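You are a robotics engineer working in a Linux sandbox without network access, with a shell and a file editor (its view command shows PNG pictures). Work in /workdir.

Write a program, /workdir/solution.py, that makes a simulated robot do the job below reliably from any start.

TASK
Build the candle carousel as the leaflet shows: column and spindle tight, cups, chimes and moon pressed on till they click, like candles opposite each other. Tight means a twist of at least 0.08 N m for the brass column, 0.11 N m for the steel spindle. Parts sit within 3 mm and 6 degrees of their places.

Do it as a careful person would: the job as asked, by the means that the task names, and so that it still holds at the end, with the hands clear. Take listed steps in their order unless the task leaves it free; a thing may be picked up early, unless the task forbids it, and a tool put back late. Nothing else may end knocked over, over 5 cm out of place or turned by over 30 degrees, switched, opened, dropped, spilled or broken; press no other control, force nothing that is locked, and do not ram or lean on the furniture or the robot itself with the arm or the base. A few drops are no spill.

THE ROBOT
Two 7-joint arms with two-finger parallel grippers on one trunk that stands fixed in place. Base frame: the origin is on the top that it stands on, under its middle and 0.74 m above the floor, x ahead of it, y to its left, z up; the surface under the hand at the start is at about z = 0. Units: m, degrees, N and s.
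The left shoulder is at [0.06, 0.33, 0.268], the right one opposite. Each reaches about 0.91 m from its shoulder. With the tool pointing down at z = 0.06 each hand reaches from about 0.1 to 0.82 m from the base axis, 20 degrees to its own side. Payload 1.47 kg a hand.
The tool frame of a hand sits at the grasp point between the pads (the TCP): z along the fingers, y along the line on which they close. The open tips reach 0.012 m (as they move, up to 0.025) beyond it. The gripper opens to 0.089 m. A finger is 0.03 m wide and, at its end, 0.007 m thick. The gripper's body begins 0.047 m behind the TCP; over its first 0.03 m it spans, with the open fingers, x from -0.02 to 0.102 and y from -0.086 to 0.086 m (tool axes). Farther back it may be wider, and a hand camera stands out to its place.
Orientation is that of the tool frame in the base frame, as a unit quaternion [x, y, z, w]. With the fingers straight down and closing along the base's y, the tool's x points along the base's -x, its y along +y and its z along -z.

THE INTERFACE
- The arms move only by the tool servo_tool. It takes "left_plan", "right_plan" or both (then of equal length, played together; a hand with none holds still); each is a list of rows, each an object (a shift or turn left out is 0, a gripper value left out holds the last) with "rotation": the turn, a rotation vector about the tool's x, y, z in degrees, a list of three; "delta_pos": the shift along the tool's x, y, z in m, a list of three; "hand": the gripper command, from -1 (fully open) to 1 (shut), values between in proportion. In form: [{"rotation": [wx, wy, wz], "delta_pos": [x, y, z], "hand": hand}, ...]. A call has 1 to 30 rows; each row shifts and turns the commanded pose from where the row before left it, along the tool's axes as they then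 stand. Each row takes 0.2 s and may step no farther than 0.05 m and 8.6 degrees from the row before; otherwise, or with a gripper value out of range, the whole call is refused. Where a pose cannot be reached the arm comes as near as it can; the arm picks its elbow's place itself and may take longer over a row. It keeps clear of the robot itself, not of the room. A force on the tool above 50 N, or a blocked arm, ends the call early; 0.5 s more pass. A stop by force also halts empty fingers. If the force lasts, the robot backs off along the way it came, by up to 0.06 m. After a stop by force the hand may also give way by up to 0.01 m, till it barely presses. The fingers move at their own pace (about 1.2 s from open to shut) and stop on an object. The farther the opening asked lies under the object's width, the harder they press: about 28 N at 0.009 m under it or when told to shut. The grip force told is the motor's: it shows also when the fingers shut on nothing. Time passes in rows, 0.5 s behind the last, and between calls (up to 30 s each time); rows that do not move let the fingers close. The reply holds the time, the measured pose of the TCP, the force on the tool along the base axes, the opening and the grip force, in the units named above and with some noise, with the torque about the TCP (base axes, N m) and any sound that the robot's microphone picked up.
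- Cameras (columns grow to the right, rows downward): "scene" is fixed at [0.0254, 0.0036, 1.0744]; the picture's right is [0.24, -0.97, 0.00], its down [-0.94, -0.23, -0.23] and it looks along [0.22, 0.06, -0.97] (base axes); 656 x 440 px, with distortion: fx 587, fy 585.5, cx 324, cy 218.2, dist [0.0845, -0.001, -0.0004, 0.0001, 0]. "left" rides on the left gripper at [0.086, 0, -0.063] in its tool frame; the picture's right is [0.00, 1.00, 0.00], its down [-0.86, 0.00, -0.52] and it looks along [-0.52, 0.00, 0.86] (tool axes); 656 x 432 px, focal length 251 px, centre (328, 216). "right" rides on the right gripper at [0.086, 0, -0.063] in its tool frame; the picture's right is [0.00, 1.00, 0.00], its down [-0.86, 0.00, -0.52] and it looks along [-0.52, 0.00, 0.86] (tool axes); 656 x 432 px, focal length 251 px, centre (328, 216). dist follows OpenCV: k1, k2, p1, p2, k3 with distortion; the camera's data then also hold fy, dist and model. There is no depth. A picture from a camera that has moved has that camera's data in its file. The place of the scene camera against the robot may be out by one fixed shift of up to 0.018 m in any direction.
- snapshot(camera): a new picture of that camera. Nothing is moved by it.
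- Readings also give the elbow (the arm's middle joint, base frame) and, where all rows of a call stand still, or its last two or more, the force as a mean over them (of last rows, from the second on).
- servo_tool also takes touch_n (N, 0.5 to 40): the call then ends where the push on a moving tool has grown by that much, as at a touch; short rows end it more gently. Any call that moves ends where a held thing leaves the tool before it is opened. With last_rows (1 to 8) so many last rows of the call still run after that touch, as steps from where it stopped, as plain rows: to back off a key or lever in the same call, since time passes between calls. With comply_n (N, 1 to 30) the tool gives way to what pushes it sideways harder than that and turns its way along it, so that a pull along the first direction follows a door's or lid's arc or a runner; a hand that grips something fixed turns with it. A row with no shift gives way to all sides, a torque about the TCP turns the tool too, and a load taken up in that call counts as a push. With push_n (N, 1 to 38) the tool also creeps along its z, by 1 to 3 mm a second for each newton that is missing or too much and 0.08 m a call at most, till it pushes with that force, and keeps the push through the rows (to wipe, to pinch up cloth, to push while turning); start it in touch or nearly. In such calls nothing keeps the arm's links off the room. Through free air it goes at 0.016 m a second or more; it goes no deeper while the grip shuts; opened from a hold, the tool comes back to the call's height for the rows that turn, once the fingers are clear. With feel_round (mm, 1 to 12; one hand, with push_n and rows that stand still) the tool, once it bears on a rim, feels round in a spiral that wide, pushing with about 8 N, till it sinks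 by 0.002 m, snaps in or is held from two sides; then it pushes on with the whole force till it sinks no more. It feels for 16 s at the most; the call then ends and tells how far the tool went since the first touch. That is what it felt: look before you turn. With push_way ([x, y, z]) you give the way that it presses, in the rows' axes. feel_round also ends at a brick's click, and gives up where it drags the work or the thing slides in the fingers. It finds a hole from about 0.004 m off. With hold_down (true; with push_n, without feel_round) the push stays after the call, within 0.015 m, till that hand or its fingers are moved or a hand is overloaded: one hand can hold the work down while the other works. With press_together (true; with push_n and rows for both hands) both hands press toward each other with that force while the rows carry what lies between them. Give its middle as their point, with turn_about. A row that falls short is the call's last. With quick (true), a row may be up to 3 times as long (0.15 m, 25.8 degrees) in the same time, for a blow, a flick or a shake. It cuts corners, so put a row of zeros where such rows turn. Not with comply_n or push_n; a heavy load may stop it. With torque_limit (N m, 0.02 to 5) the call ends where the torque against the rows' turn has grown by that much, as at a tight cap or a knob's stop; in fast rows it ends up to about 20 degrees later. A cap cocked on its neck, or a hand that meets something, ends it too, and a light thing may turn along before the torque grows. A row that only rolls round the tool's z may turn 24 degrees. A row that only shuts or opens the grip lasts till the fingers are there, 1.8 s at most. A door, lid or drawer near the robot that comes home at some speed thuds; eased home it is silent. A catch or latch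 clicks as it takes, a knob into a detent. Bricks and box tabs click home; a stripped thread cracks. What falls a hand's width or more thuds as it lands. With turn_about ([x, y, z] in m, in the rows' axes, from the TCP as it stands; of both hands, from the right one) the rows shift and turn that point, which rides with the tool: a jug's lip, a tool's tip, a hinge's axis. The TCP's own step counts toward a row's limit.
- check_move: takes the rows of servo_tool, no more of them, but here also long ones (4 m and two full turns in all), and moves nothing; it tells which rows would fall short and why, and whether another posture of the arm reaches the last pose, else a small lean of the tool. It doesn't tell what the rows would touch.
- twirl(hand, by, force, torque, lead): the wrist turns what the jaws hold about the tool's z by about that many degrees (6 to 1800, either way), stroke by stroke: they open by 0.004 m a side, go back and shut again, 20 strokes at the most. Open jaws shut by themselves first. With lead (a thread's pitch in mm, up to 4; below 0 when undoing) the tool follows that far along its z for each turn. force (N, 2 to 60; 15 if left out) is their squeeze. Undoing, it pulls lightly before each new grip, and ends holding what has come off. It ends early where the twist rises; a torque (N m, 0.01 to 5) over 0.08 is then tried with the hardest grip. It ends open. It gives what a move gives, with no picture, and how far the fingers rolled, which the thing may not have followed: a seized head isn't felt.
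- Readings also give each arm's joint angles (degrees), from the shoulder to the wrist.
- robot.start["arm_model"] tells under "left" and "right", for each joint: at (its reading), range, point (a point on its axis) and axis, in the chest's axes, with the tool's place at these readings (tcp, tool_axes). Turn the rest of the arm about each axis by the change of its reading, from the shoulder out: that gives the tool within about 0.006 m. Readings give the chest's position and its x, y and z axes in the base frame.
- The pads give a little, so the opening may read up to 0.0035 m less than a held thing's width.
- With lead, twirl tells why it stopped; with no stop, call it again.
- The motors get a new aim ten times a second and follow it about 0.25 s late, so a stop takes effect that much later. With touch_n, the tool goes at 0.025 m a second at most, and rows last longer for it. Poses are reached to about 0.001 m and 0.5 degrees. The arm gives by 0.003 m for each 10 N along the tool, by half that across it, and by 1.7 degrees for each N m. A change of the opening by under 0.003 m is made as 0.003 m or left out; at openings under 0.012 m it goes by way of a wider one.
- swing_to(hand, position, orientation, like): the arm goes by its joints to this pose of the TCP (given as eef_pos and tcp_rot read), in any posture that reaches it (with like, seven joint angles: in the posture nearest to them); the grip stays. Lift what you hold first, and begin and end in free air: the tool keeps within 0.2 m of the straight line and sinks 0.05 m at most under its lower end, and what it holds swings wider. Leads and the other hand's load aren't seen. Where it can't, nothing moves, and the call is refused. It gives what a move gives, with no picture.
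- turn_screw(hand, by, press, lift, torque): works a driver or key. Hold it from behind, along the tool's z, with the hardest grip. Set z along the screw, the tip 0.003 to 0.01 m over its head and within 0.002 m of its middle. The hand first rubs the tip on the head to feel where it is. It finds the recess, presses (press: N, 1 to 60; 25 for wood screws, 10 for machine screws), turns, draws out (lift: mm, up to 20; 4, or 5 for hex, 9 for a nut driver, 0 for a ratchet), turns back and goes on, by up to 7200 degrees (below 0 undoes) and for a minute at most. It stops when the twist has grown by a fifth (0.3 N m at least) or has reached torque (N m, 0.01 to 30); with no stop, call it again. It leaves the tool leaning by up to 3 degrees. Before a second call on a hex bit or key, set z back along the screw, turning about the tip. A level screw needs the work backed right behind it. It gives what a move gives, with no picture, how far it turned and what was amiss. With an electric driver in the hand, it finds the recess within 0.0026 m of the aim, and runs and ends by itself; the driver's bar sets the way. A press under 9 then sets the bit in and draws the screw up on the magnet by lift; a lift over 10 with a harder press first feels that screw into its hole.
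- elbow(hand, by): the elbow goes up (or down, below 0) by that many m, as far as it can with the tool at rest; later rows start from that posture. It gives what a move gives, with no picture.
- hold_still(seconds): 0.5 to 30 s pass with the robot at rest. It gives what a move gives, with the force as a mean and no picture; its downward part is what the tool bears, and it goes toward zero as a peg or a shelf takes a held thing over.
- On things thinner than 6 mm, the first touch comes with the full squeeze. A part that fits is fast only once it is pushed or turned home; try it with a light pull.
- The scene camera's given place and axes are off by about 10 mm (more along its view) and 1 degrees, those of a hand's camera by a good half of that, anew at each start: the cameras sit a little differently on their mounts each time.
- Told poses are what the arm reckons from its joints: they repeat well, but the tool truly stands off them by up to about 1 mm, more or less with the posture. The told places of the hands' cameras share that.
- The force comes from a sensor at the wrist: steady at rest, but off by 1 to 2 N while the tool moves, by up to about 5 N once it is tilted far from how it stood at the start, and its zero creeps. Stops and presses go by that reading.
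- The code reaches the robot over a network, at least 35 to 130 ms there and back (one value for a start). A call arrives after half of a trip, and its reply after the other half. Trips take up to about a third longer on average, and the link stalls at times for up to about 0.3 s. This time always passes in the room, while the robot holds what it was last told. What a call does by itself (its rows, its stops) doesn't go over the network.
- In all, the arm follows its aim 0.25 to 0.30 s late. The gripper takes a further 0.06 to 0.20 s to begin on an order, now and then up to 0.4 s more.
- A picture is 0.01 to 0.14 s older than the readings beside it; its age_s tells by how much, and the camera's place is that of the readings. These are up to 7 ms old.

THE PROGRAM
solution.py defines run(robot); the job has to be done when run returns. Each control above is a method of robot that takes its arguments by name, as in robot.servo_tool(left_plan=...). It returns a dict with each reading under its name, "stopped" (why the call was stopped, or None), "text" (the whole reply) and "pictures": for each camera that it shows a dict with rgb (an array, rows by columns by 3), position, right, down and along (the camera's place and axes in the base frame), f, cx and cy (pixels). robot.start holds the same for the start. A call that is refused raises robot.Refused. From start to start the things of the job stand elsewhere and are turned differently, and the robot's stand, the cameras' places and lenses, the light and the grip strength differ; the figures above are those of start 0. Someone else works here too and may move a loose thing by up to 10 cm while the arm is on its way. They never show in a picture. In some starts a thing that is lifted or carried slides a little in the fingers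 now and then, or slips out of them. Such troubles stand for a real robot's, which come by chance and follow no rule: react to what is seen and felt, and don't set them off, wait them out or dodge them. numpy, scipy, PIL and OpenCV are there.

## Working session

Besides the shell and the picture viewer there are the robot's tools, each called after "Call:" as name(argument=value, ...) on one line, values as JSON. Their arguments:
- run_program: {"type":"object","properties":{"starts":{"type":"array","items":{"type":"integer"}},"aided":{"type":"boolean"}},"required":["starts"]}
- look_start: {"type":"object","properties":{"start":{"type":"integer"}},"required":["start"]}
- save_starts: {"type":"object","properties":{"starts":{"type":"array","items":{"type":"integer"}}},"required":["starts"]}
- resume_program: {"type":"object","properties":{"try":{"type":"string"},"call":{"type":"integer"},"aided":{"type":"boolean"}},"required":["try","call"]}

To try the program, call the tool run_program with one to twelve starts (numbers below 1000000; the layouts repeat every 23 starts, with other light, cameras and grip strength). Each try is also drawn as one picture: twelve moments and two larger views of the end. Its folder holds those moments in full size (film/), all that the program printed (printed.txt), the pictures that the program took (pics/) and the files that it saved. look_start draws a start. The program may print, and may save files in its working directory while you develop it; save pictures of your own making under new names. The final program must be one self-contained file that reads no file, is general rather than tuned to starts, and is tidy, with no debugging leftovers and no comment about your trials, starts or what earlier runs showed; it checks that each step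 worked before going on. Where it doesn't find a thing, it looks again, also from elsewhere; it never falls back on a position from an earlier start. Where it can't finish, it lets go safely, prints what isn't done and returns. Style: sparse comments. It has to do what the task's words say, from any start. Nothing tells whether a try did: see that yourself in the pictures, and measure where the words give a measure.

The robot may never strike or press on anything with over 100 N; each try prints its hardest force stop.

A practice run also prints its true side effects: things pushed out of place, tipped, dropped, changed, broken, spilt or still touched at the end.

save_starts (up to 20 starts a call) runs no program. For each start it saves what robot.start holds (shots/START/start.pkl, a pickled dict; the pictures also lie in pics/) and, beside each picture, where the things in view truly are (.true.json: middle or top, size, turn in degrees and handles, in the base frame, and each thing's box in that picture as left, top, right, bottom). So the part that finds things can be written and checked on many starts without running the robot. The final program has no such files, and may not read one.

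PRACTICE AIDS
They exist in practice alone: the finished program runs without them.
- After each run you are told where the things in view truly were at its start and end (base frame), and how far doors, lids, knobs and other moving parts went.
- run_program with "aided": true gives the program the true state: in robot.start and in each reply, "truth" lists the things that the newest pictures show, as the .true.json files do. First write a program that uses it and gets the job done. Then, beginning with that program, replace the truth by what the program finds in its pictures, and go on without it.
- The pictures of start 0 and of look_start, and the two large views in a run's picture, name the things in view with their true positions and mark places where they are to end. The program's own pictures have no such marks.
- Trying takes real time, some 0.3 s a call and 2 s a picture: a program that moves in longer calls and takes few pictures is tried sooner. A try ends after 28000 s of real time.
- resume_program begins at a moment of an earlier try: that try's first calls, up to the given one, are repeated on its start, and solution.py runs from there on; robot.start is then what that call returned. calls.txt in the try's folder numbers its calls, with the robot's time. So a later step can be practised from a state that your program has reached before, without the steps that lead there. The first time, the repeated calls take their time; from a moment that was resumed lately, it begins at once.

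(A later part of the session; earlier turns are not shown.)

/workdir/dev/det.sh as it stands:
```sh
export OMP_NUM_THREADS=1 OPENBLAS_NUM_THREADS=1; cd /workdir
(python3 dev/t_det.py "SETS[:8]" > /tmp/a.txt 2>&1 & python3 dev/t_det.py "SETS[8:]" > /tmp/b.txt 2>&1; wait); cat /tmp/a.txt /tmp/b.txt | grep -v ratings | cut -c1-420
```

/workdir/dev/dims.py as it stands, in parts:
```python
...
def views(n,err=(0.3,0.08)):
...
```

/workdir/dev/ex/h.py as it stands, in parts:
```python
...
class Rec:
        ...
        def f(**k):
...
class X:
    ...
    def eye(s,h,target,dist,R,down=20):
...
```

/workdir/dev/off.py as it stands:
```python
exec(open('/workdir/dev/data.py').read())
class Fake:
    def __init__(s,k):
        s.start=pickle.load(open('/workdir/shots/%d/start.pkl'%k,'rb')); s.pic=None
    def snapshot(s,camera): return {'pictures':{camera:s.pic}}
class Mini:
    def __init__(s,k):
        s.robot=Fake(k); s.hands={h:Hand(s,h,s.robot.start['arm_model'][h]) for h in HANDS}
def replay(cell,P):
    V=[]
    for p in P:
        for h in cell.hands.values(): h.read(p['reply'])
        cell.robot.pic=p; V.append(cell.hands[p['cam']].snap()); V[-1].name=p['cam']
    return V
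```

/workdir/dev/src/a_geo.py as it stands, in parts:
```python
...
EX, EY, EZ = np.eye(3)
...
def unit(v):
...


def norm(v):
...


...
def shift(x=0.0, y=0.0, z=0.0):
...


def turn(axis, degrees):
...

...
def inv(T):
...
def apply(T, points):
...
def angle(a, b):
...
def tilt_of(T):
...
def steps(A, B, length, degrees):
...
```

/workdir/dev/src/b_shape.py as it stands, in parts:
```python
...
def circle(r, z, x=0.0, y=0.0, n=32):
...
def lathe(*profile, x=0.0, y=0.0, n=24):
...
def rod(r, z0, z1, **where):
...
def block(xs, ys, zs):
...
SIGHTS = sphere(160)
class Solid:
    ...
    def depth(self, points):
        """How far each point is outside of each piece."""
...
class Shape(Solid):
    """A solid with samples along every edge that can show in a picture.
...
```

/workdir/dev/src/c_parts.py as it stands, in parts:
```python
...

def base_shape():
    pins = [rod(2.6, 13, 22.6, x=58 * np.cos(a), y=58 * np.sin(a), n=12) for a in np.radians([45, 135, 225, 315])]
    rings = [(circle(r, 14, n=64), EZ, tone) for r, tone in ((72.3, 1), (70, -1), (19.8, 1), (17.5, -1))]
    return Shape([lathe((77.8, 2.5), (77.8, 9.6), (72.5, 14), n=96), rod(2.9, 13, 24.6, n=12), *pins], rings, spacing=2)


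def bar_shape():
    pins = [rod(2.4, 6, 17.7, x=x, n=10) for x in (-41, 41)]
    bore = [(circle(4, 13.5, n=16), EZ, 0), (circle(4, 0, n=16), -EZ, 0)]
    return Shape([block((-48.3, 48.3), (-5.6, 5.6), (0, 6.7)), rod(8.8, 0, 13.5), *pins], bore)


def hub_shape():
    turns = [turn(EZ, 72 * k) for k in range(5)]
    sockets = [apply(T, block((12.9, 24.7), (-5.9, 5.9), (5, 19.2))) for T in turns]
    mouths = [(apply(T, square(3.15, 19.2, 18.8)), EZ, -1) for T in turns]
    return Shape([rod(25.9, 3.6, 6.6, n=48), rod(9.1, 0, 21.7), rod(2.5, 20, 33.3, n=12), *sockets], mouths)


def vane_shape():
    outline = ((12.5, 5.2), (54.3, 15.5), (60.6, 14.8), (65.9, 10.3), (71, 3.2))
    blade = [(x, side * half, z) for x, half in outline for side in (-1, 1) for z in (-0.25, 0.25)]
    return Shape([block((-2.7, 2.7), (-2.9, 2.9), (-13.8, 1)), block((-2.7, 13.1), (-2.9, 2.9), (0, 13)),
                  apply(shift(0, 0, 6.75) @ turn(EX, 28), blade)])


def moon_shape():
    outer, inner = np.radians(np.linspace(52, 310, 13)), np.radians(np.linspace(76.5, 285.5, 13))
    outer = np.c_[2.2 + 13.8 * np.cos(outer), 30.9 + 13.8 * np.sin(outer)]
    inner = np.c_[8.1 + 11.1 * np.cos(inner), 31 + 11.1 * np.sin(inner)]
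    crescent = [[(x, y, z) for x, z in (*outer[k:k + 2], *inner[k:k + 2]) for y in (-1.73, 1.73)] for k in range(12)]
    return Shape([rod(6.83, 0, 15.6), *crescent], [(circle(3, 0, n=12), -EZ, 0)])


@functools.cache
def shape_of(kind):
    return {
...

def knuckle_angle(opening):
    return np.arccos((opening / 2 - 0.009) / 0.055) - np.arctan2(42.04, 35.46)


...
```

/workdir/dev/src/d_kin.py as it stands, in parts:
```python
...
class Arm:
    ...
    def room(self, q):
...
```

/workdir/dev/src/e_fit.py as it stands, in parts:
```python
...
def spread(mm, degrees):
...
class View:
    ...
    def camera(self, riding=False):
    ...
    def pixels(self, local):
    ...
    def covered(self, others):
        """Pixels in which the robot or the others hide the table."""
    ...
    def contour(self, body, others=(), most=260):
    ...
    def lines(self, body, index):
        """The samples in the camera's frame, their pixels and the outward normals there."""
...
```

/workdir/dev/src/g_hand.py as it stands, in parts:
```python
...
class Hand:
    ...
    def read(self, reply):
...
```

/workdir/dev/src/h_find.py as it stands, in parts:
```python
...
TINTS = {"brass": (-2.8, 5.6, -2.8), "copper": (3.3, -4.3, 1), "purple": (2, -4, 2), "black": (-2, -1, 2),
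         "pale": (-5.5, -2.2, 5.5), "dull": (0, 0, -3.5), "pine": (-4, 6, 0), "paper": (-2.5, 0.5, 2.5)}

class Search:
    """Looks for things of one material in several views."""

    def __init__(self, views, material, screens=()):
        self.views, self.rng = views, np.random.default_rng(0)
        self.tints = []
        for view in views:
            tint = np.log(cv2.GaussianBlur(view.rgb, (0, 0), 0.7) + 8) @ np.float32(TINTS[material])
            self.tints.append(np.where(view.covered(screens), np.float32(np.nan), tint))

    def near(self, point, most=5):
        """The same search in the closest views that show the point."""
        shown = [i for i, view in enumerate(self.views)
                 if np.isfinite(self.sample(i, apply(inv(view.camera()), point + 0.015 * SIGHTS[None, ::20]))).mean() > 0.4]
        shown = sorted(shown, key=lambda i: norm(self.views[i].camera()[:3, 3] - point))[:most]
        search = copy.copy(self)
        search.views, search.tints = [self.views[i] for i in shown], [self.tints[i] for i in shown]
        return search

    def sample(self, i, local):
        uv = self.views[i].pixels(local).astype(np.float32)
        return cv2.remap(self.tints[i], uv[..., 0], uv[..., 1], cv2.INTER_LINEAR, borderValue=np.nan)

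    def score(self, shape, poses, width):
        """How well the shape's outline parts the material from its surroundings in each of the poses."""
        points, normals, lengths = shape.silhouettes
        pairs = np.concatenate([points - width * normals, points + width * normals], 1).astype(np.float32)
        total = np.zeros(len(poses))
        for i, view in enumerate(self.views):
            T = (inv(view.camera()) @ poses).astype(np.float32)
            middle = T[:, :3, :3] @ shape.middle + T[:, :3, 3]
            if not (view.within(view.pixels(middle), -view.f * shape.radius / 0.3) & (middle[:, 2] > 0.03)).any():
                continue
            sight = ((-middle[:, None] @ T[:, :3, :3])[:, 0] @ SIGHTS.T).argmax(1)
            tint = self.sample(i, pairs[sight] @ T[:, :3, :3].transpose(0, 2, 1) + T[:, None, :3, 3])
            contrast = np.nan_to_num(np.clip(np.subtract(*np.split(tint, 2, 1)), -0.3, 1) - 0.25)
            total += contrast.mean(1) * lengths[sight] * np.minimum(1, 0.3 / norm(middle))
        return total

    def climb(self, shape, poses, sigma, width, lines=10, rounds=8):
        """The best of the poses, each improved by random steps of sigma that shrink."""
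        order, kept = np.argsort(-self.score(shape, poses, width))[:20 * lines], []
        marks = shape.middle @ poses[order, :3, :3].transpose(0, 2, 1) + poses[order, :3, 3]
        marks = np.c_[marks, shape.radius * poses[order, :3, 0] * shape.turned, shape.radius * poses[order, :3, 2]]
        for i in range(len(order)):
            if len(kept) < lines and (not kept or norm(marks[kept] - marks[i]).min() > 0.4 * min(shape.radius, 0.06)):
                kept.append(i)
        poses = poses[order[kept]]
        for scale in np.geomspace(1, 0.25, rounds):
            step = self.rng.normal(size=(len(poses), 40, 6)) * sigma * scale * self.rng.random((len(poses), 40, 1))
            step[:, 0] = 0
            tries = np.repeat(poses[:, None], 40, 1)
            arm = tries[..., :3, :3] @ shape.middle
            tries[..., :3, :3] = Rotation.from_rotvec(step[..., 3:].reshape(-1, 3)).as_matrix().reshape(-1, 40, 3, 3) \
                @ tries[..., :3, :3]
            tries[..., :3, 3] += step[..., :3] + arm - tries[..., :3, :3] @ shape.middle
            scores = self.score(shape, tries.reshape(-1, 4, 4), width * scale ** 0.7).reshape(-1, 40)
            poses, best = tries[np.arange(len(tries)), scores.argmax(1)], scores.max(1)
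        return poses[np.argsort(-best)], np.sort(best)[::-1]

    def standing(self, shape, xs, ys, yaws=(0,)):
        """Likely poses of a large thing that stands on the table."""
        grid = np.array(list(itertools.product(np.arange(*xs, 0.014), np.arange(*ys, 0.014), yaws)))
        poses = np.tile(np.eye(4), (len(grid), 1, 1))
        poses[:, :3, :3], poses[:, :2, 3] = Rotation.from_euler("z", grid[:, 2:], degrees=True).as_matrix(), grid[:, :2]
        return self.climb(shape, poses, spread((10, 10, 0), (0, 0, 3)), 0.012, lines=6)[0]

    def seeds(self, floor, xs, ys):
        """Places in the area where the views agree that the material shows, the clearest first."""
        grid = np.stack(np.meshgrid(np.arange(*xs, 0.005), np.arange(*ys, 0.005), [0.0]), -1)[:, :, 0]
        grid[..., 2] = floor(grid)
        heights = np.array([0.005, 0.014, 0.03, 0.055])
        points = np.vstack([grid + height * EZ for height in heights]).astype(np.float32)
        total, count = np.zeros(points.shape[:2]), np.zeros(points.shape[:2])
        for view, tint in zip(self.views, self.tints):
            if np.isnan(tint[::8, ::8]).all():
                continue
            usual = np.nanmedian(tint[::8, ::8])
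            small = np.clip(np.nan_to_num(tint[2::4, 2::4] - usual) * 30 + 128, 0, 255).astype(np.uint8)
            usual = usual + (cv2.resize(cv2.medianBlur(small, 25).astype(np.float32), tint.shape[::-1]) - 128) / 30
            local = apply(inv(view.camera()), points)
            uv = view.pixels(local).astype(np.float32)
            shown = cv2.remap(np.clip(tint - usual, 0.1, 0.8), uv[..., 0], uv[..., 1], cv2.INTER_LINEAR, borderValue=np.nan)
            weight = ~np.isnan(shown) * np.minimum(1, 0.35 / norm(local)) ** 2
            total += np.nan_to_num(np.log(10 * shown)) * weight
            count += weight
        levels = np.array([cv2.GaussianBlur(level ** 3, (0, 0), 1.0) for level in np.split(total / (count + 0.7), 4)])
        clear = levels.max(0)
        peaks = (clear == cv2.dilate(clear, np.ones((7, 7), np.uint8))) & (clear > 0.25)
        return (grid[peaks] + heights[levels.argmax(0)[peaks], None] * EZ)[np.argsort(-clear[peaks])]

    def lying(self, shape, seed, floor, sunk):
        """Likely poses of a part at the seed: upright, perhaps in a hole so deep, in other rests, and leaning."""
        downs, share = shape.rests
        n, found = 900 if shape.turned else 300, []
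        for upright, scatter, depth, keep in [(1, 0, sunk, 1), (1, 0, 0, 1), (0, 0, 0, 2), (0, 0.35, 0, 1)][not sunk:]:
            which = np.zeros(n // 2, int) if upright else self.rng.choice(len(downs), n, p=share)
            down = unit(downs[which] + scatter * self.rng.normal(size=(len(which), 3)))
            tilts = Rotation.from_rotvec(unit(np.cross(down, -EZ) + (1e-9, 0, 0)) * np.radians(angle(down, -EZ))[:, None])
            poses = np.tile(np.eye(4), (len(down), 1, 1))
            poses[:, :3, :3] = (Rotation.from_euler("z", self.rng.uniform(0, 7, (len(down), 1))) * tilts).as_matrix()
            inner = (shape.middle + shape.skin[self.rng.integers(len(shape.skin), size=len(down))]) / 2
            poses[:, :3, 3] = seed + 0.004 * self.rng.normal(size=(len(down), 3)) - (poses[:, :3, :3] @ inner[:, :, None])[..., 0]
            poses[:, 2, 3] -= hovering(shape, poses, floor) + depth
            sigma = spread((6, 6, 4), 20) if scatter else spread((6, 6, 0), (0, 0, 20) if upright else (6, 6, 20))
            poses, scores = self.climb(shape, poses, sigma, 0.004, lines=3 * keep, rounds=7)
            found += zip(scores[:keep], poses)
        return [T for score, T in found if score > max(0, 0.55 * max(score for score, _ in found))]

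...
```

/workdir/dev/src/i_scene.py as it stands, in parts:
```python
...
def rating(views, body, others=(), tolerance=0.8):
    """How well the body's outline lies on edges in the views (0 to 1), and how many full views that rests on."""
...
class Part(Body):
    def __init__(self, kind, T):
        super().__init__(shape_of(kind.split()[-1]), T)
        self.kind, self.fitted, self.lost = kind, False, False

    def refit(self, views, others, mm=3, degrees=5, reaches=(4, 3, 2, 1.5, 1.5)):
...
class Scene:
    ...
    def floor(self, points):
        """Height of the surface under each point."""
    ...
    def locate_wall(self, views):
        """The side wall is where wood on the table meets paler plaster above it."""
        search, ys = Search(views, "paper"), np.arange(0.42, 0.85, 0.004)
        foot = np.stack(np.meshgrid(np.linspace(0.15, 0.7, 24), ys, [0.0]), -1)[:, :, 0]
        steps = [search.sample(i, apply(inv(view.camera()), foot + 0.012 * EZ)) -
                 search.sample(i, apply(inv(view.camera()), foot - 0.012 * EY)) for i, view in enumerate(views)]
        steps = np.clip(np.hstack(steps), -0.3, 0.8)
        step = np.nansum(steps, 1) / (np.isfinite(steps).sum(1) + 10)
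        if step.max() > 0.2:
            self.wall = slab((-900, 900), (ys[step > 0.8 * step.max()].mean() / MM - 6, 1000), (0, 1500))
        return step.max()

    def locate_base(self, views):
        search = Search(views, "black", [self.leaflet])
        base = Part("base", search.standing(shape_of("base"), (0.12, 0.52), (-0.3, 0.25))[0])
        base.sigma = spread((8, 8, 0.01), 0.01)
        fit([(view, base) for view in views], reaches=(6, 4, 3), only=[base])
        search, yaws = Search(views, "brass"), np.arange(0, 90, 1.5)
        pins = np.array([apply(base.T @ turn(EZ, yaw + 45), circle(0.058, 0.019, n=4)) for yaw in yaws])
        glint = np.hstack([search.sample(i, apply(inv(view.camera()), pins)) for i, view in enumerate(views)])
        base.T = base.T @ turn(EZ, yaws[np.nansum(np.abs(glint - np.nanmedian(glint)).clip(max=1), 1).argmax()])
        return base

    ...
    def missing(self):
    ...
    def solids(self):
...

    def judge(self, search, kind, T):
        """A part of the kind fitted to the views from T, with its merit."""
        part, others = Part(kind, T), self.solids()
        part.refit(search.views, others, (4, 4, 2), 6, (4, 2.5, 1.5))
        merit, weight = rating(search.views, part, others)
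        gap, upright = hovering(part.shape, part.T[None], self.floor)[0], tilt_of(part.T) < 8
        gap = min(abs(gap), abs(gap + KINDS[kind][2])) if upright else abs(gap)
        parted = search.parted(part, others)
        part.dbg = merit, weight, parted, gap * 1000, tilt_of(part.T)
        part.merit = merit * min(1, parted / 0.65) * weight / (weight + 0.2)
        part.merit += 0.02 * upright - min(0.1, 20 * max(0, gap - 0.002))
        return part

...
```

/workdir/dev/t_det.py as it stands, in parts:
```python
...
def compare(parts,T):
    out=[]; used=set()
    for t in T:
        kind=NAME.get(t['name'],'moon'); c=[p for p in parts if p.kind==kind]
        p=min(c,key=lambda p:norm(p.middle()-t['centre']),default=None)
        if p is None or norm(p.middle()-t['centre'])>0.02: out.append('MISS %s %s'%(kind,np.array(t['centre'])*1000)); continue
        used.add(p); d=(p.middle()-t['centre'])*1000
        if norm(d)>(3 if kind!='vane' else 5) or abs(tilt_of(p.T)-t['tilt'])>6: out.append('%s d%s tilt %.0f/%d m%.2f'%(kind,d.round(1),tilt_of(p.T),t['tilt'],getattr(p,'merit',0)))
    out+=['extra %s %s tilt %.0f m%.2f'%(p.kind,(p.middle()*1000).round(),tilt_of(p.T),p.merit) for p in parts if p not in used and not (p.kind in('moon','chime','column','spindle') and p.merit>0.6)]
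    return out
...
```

View /workdir/dev/v/a.png

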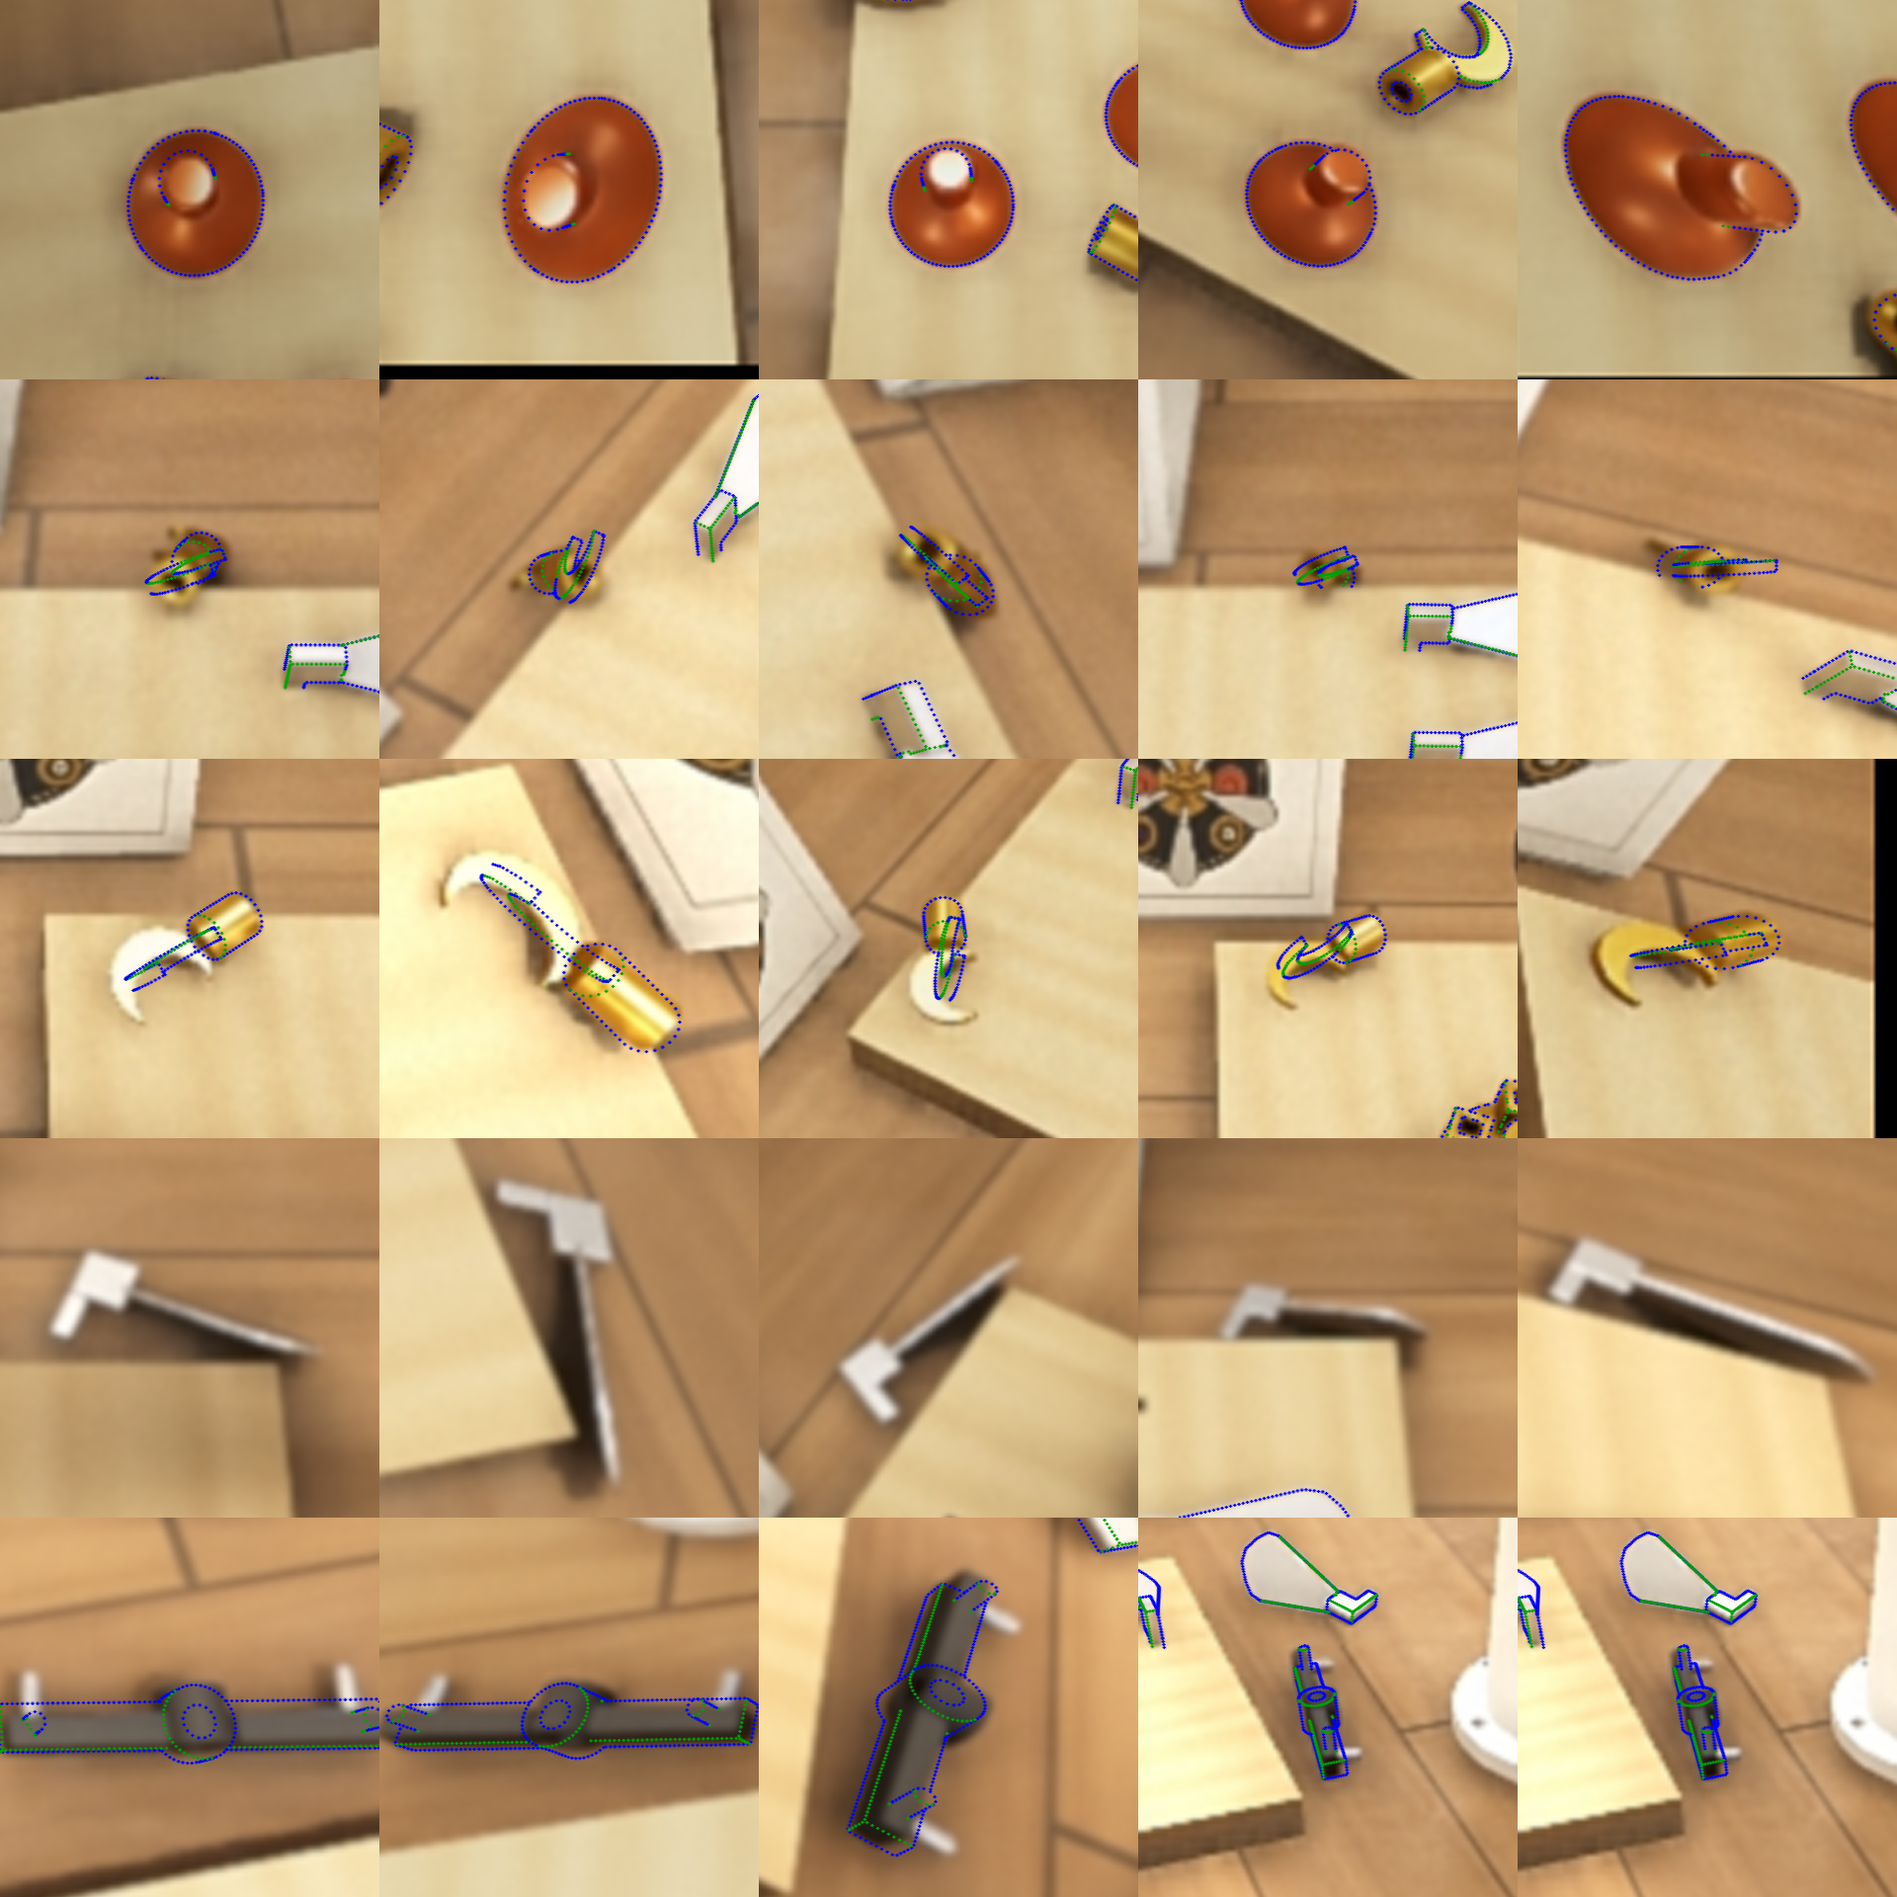

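```bash
cd /workdir && python3 - <<'E'
p='/workdir/dev/src/c_parts.py'; s=open(p).read()
a=s.index("@functools.cache\ndef shape_of"); b=s.index("def knuckle_angle")
s=s[:a]+'''def bore(r=3.0):
    return circle(r, 0, n=12), -EZ, -1


def plan_of(name):
    """The convex pieces, the marks, the tone and the sample spacing."""
    return {
        "base": base_plan, "bar": bar_plan, "hub": hub_plan, "vane": vane_plan, "moon": moon_plan,
        "column": lambda: ([rod(8.85, 0, 74.5), rod(3.85, 74, 87.5, n=16), lathe((2.7, 86), (2.7, 97.5), (1.7, 98.5), n=16)],
                           [bore()]),
        "spindle": lambda: ([lathe((8.05, 0), (8.05, 39), (2.9, 51)), lathe((1.9, 50), (1.9, 69.8), (0.9, 71.7), n=12)],
                            [bore()]),
        "chime": lambda: ([lathe((16.75, 0), (16.75, 1), (15.85, 5), (12.8, 10.5), (6.8, 15.4), n=32), rod(5.9, 14, 27.7)],
                          [bore(), (circle(6, 0), -EZ, 1)]),
        "cup": lambda: ([rod(8.45, 0, 12), rod(16, 11.4, 13, n=32), rod(9.8, 12, 27.5)],
                        [bore(), (circle(7.2, 27.5, n=24), EZ, 0)]),
        "candle": lambda: ([lathe((6.4, 0), (6.4, 93.7), (2.3, 99.3))], (), 0, 1.6),
        "board": lambda: ([block((-145, 145), (-120, 120), (17.5, 18))], (), 1, 5),
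        "leaflet": lambda: ([np.vstack([block((x, x + 1), (-210.5, 210.5), (z,)) for x, z in ((0, 0.5), (146, 258))])],
                            (), 1, 7),
        "finger": lambda: ([np.vstack([block((-15.1, 15.1), (0.15, 7), (-37, -1.3)), block((-13.9, 13.9), (0.15, 7), (-0.1,))]),
                            block((-7.4, 7.4), (6, 13.7), (-37, -10.5))], (), -1),
    }[name]()


@functools.cache
def shape_of(kind, above=-99):
    """The shape of a thing, or what shows of it above a level when it stands in a hole."""
    pieces, *rest = plan_of(kind.split()[-1])
    return Shape([np.maximum(piece, (-999, -999, above)) for piece in pieces], *rest)


# Each kind of part: its material, how many there are, and its level at the top of a board's hole.
KINDS = {"hub": ("brass", 1, None), "cup": ("brass", 4, None), "column": ("brass", 1, 10), "moon": ("brass", 1, None),
         "chime": ("copper", 2, None), "purple candle": ("purple", 2, 14), "bar": ("black", 1, None),
         "vane": ("pale", 5, -1.5), "white candle": ("pale", 2, 14), "spindle": ("dull", 1, 10)}


'''+s[b:]
s=s.replace("def base_shape","def base_plan").replace("def bar_shape","def bar_plan").replace("def hub_shape","def hub_plan").replace("def vane_shape","def vane_plan").replace("def moon_shape","def moon_plan")
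s=s.replace("return Shape([lathe((77.8, 2.5), (77.8, 9.6), (72.5, 14), n=96), rod(2.9, 13, 24.6, n=12), *pins], rings, spacing=2)","return [lathe((77.8, 2.5), (77.8, 9.6), (72.5, 14), n=96), rod(2.9, 13, 24.6, n=12), *pins], rings, 0, 2")
s=s.replace("    bore = [(circle(4, 13.5","    holes = [(circle(4, 13.5").replace("return Shape([block((-48.3, 48.3), (-5.6, 5.6), (0, 6.7)), rod(8.8, 0, 13.5), *pins], bore)","return [block((-48.3, 48.3), (-5.6, 5.6), (0, 6.7)), rod(8.8, 0, 13.5), *pins], holes")
s=s.replace("return Shape([rod(25.9, 3.6, 6.6, n=48), rod(9.1, 0, 21.7), rod(2.5, 20, 33.3, n=12), *sockets], mouths)","return [rod(25.9, 3.6, 6.6, n=48), rod(9.1, 0, 21.7), rod(2.5, 20, 33.3, n=12), *sockets], mouths")
s=s.replace('''    return Shape([block((-2.7, 2.7), (-2.9, 2.9), (-13.8, 1)), block((-2.7, 13.1), (-2.9, 2.9), (0, 13)),
                  apply(shift(0, 0, 6.75) @ turn(EX, 28), blade)])''','''    return [block((-2.7, 2.7), (-2.9, 2.9), (-13.8, 1)), block((-2.7, 13.1), (-2.9, 2.9), (0, 13)),
            apply(shift(0, 0, 6.75) @ turn(EX, 28), blade)], ()''')
s=s.replace("return Shape([rod(6.83, 0, 15.6), *crescent], [(circle(3, 0, n=12), -EZ, 0)])","return [rod(6.83, 0, 15.6), *crescent], [bore()]")
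open(p,'w').write(s)

p='/workdir/dev/src/h_find.py'; s=open(p).read()
a=s.index("class Search"); b=s.index("    def standing")
s=s[:a]+'''class Search:
    """Looks for things of one material in several views."""

    def __init__(self, views, material, screens=()):
        self.views, self.rng, self.images = views, np.random.default_rng(0), []
        weights = np.float32([TINTS[material], TINTS["pale"], (1, 1, 1)])
        for view in views:
            image = cv2.transform(np.log(cv2.GaussianBlur(view.rgb, (0, 0), 0.5) + 8), weights)
            image[view.covered(screens)] = np.nan
            self.images.append(image)

    def near(self, point, most=5):
        """The same search in the closest views that show the point."""
        ball = point + 0.015 * SIGHTS[None, ::20]
        shown = [i for i in range(len(self.views)) if np.isfinite(self.tint(i, ball)).mean() > 0.4]
        shown = sorted(shown, key=lambda i: norm(self.views[i].camera()[:3, 3] - point))[:most]
        search = copy.copy(self)
        search.views, search.images = [self.views[i] for i in shown], [self.images[i] for i in shown]
        return search

    def sample(self, i, local):
        uv = self.views[i].pixels(local).astype(np.float32)
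        return cv2.remap(self.images[i], uv[..., 0], uv[..., 1], cv2.INTER_LINEAR, borderValue=(np.nan,) * 3)

    def tint(self, i, points):
        return self.sample(i, apply(inv(self.views[i].camera()), points))[..., 0]

    def score(self, shape, poses, width):
        """How well the shape's outline parts the material from its surroundings in each of the poses."""
        points, normals, lengths = shape.silhouettes
        pairs = np.concatenate([points - width * normals, points + width * normals], 1).astype(np.float32)
        total = np.zeros(len(poses))
        for i, view in enumerate(self.views):
            T = (inv(view.camera()) @ poses).astype(np.float32)
            middle = T[:, :3, :3] @ shape.middle + T[:, :3, 3]
            sight = ((-middle[:, None] @ T[:, :3, :3])[:, 0] @ SIGHTS.T).argmax(1)
            seen = self.sample(i, pairs[sight] @ T[:, :3, :3].transpose(0, 2, 1) + T[:, None, :3, 3])
            step = np.subtract(*np.split(seen, 2, 1))
            contrast = np.clip(step[..., 0], -0.3, 1)
            if shape.radius < 0.06:
                # Metal also shows glints and dark reflections.
                other = np.minimum(1, np.maximum(step[..., 1], np.abs(step[..., 2])))
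                contrast += np.maximum(0, np.where(contrast > -0.3, 0.7 * other - contrast, 0))
            total += np.nan_to_num(contrast - 0.3).mean(1) * lengths[sight] * np.minimum(1, 0.3 / norm(middle))
        return total

    def climb(self, shape, poses, sigma, width, lines, rounds=7):
        """The best of the poses that are unlike each other, each improved by random steps of sigma that shrink."""
        poses, kept = poses[np.argsort(-self.score(shape, poses, width))[:40 * lines]], []
        size = min(shape.radius, 0.06)
        marks = np.c_[poses[:, :3, :3] @ shape.middle + poses[:, :3, 3], size * poses[:, :3, 2],
                      size * poses[:, :3, 0] * shape.turned]
        for i in range(len(poses)):
            if len(kept) < lines and (not kept or norm(marks[kept] - marks[i]).min() > 0.4 * size):
                kept.append(i)
        poses = poses[kept]
        for scale in np.geomspace(1, 0.25, rounds):
            step = self.rng.normal(size=(len(poses), 36, 6)) * sigma * scale * self.rng.random((len(poses), 36, 1))
            step[:, 0] = 0
            tries = jogged(np.repeat(poses, 36, 0), shape.middle, step.reshape(-1, 6))
            scores = self.score(shape, tries, width * scale ** 0.7).reshape(-1, 36)
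            poses, best = tries[36 * np.arange(len(poses)) + scores.argmax(1)], scores.max(1)
        return poses[np.argsort(-best)], np.sort(best)[::-1]

'''+s[b:]
s=s.replace("        for view, tint in zip(self.views, self.tints):\n","        for view, image in zip(self.views, self.images):\n            tint = image[..., 0]\n")
s=s[:s.index("    def lying")]+'''    def lying(self, kind, seed, floor):
        """Likely shapes and poses of a part at the seed: upright, in a hole, in its other rests, and leaning."""
        whole, level, found = shape_of(kind), KINDS[kind][2], []
        downs, share = whole.rests
        ways = [(whole, True, 0, 1), (whole, False, 0, 2), (whole, False, 0.4, 1)]
        if level and floor(seed) > 0.016:
            ways.append((shape_of(kind, level), True, 0, 1))
        for shape, upright, scatter, keep in ways:
            n = (600 if shape.turned else 200) // (1 + upright)
            down = unit(downs[self.rng.choice(len(downs), n, p=share) * (not upright)] + scatter * self.rng.normal(size=(n, 3)))
            tilts = Rotation.from_rotvec(unit(np.cross(down, -EZ) + (1e-9, 0, 0)) * np.radians(angle(down, -EZ))[:, None])
            poses = np.tile(np.eye(4), (n, 1, 1))
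            poses[:, :3, :3] = (Rotation.from_euler("z", self.rng.uniform(0, 7, (n, 1))) * tilts).as_matrix()
            inner = (shape.middle + shape.skin[self.rng.integers(len(shape.skin), size=n)]) / 2
            poses[:, :3, 3] = seed + 0.004 * self.rng.normal(size=(n, 3)) - (poses[:, :3, :3] @ inner[:, :, None])[..., 0]
            poses[:, 2, 3] -= hovering(shape, poses, floor)
            sigma = spread((6, 6, 5), 20) if scatter else spread((6, 6, 0), (0, 0, 20) if upright else (6, 6, 20))
            poses, scores = self.climb(shape, poses, sigma, 0.004, 3 * keep)
            found += [(score, shape, T) for score, T in zip(scores[:keep], poses)]
        return [(shape, T) for score, shape, T in found if score > max(0, 0.65 * max(f[0] for f in found))]

    def spun(self, shape, T):
        """Likely poses that come of T by a good turn about one of the shape's own axes."""
        axes = T[:3, :3].T[self.rng.integers(3 if shape.turned else 2, size=400)]
        step = np.c_[0.003 * self.rng.normal(size=(400, 3)), axes * self.rng.uniform(0.5, 5.8, (400, 1))]
        poses = jogged(np.tile(T, (400, 1, 1)), shape.skin.mean(0), step)
        return self.climb(shape, poses, spread(4, 20), 0.003, 8)[0][:3]

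    def parted(self, body, others):
        """The share of the body's outline along which the material ends."""
        shares = []
        for i, view in enumerate(self.views):
            index, trust = view.contour(body, others, 140)
            if (trust == 1).sum() > 5:
                local, _, normal = view.lines(body, index[trust == 1])
                across = np.c_[normal, np.zeros(len(normal))] * 0.002
                inside, outside = self.sample(i, np.stack([local - across, local + across]))[..., 0]
                shares += list(np.clip((inside - outside) / 0.4, 0, 1)[np.isfinite(inside - outside)])
        return np.sum(shares) / (len(shares) + 10)


def jogged(poses, pivot, steps):
    """Each pose shifted, and turned about its point pivot, along the base's axes."""
    out = poses.copy()
    out[:, :3, :3] = Rotation.from_rotvec(steps[:, 3:]).as_matrix() @ poses[:, :3, :3]
    out[:, :3, 3] += steps[:, :3] + (poses[:, :3, :3] - out[:, :3, :3]) @ pivot
    return out


def hovering(shape, poses, floor):
    """How high the shape is above what lies under it."""
    corners = shape.skin[::1 + len(shape.skin) // 80] @ poses[:, :3, :3].transpose(0, 2, 1) + poses[:, None, :3, 3]
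    return (corners[..., 2] - floor(corners)).min(1)
'''
open(p,'w').write(s)

p='/workdir/dev/src/i_scene.py'; s=open(p).read()
s=s.replace('''    def __init__(self, kind, T):
        super().__init__(shape_of(kind.split()[-1]), T)
        self.kind, self.fitted, self.lost = kind, False, False''','''    def __init__(self, kind, T, shape=None):
        super().__init__(shape or shape_of(kind), T)
        self.kind, self.merit, self.fitted, self.lost = kind, 0.0, False, False''')
s=s.replace('''        steps = [search.sample(i, apply(inv(view.camera()), foot + 0.012 * EZ)) -
                 search.sample(i, apply(inv(view.camera()), foot - 0.012 * EY)) for i, view in enumerate(views)]''','''        steps = [search.tint(i, foot + 0.012 * EZ) - search.tint(i, foot - 0.012 * EY) for i in range(len(views))]''')
s=s.replace("search.sample(i, apply(inv(view.camera()), pins)) for i, view in enumerate(views)","search.tint(i, pins) for i in range(len(views))")
s=s[:s.index("    def judge")]+'''    def judge(self, search, kind, shape, T):
        """A part of the kind fitted to the views from T, with its merit."""
        part, others = Part(kind, T, shape), self.solids()
        part.refit(search.views, others, (4, 4, 2), 6, (4, 2.5, 1.5))
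        merit, weight = rating(search.views, part, others)
        gap = abs(hovering(shape, part.T[None], self.floor)[0])
        parted = search.parted(part, others)
        part.dbg = merit, weight, parted, gap * 1000, tilt_of(part.T)
        part.merit = merit * min(1, parted / 0.5) * weight / (weight + 0.2)
        part.merit += 0.03 * (tilt_of(part.T) < 8) - min(0.1, 20 * max(0, gap - 0.002))
        return part

    def match(self, search, kinds, seed, known=None):
        """The likeliest part at the seed; one that is known already is also tried turned about."""
        tries = [(kind, *guess) for kind in kinds for guess in search.lying(kind, seed, self.floor)]
        if known:
            tries += [(known.kind, shape_of(known.kind), T) for T in search.spun(shape_of(known.kind), known.T)]
        best = max([*(self.judge(search, *guess) for guess in tries), *[known] * bool(known)], key=merit_of, default=None)
        if best and best.merit > 0.4 and best is not known and best.shape is shape_of(best.kind):
            over = jogged(best.T[None], best.shape.skin.mean(0), np.r_[0, 0, 0, np.pi * best.T[:3, 0]][None])[0]
            best = max(best, self.judge(search, best.kind, best.shape, over), key=merit_of)
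        return best

    def taken(self, point, margin):
        return any(part.shape.depth(apply(inv(part.T), point)).min() < margin for part in self.parts if not part.lost)

    def identify(self, views):
        """Looks in the views for every part that is missing."""
        def wanted(seed):
            return [kind for kind in self.missing() if KINDS[kind][0] == material and not self.taken(seed, 0.004)]

        def accept(part, least):
            self.log.append((material, seed, [(part.kind, round(part.merit, 2), np.round(part.dbg, 2))], part.merit))
            if part.merit > least and part.kind in wanted(part.middle()):
                self.parts.append(part)

        for material in dict.fromkeys(KINDS[kind][0] for kind in self.missing()):
            search, doubtful = Search(views, material, [self.leaflet, self.wall, *self.room[1:]]), []
            for seed in search.seeds(self.floor, (-0.03, 0.66), (-0.6, self.wall.shape.corners[:, 1].min()))[:25]:
                part = self.match(search.near(seed), wanted(seed), seed)
                if part:
                    accept(part, 0.66)
                    doubtful.append([seed, part])
            for attempt in range(3):
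                doubtful = sorted((pair for pair in doubtful if wanted(pair[0])), key=lambda pair: -pair[1].merit)
                for pair in doubtful[:(6, 3, 3)[attempt]]:
                    seed, part = pair
                    if wanted(seed):
                        pair[1] = self.match(search.near(seed), wanted(seed), seed, part if part.kind in wanted(seed) else None) or part
                        accept(pair[1], 0.62)
            for seed, part in sorted(doubtful, key=lambda pair: -pair[1].merit):
                accept(part, 0.38)


def merit_of(part):
    return part.merit
'''
open(p,'w').write(s)
p='/workdir/dev/t_det.py'; s=open(p).read()
s=s.replace("d=(p.middle()-t['centre'])*1000","d=(apply(p.T,shape_of(kind).middle)-t['centre'])*1000")
open(p,'w').write(s)
E
bash dev/det.sh
```

```text
0 t 26.4 missing [] MISS vane [ 468. -306.   10.]|extra vane [  71. -189.    9.] tilt 84 m0.69|extra spindle [270. 261.  47.] tilt 1 m0.57 minmerit [(0.57, 'spindle'), (0.67, 'cup')] reject 0.65
1 t 19.7 missing [] MISS vane [ 465. -387.   10.]|extra vane [ 196. -359.   13.] tilt 29 m0.76 minmerit [(0.65, 'moon'), (0.69, 'hub')] reject 0.64
2 t 11.6 missing []  minmerit [(0.67, 'spindle'), (0.7, 'white candle')] reject 0.30
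3 t 29.4 missing ['spindle']  minmerit [(0.69, 'vane'), (0.72, 'moon')] reject 0.62
4 t 22.3 missing [] MISS vane [  18. -204.   10.]|extra vane [ 455. -267.   12.] tilt 29 m0.71 minmerit [(0.64, 'spindle'), (0.71, 'vane')] reject 0.56
6 t 32.8 missing ['spindle']  minmerit [(0.61, 'vane'), (0.66, 'moon')] reject 0.47
7 t 35.4 missing [] extra spindle [270. 261.  47.] tilt 1 m0.53 minmerit [(0.53, 'spindle'), (0.62, 'vane')] reject 0.78
10 t 13.5 missing []  minmerit [(0.68, 'spindle'), (0.69, 'white candle')] reject 0.66
13 t 21.7 missing [] MISS white candle [465. 216.  54.]|extra white candle [ 456. -525.   11.] tilt 88 m0.63 minmerit [(0.59, 'vane'), (0.61, 'vane')] reject 0.62
14 t 16.0 missing []  minmerit [(0.63, 'spindle'), (0.64, 'white candle')] reject 0.51
16 t 23.5 missing ['white candle'] MISS white candle [407. 434.  54.]|MISS vane [  28. -177.   10.]|extra vane [ 186. -311.   18.] tilt 2 m0.82 minmerit [(0.69, 'moon'), (0.69, 'spindle')] reject 0.68
17 t 14.8 missing [] MISS vane [ 233. -393.   14.]|extra vane [ 487. -346.   12.] tilt 30 m0.72 minmerit [(0.71, 'white candle'), (0.72, 'spindle')] reject 0.74
19 t 15.4 missing [] MISS vane [ 520. -374.    6.]|extra vane [ 208. -362.   13.] tilt 29 m0.73 minmerit [(0.63, 'moon'), (0.67, 'spindle')] reject 0.62
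20 t 11.9 missing [] vane d[-5.3  3.  10.2] tilt 154/27 m0.69 minmerit [(0.69, 'vane'), (0.69, 'vane')] reject 0.33
22 t 19.5 missing []  minmerit [(0.69, 'spindle'), (0.75, 'cup')] reject 0.70
```

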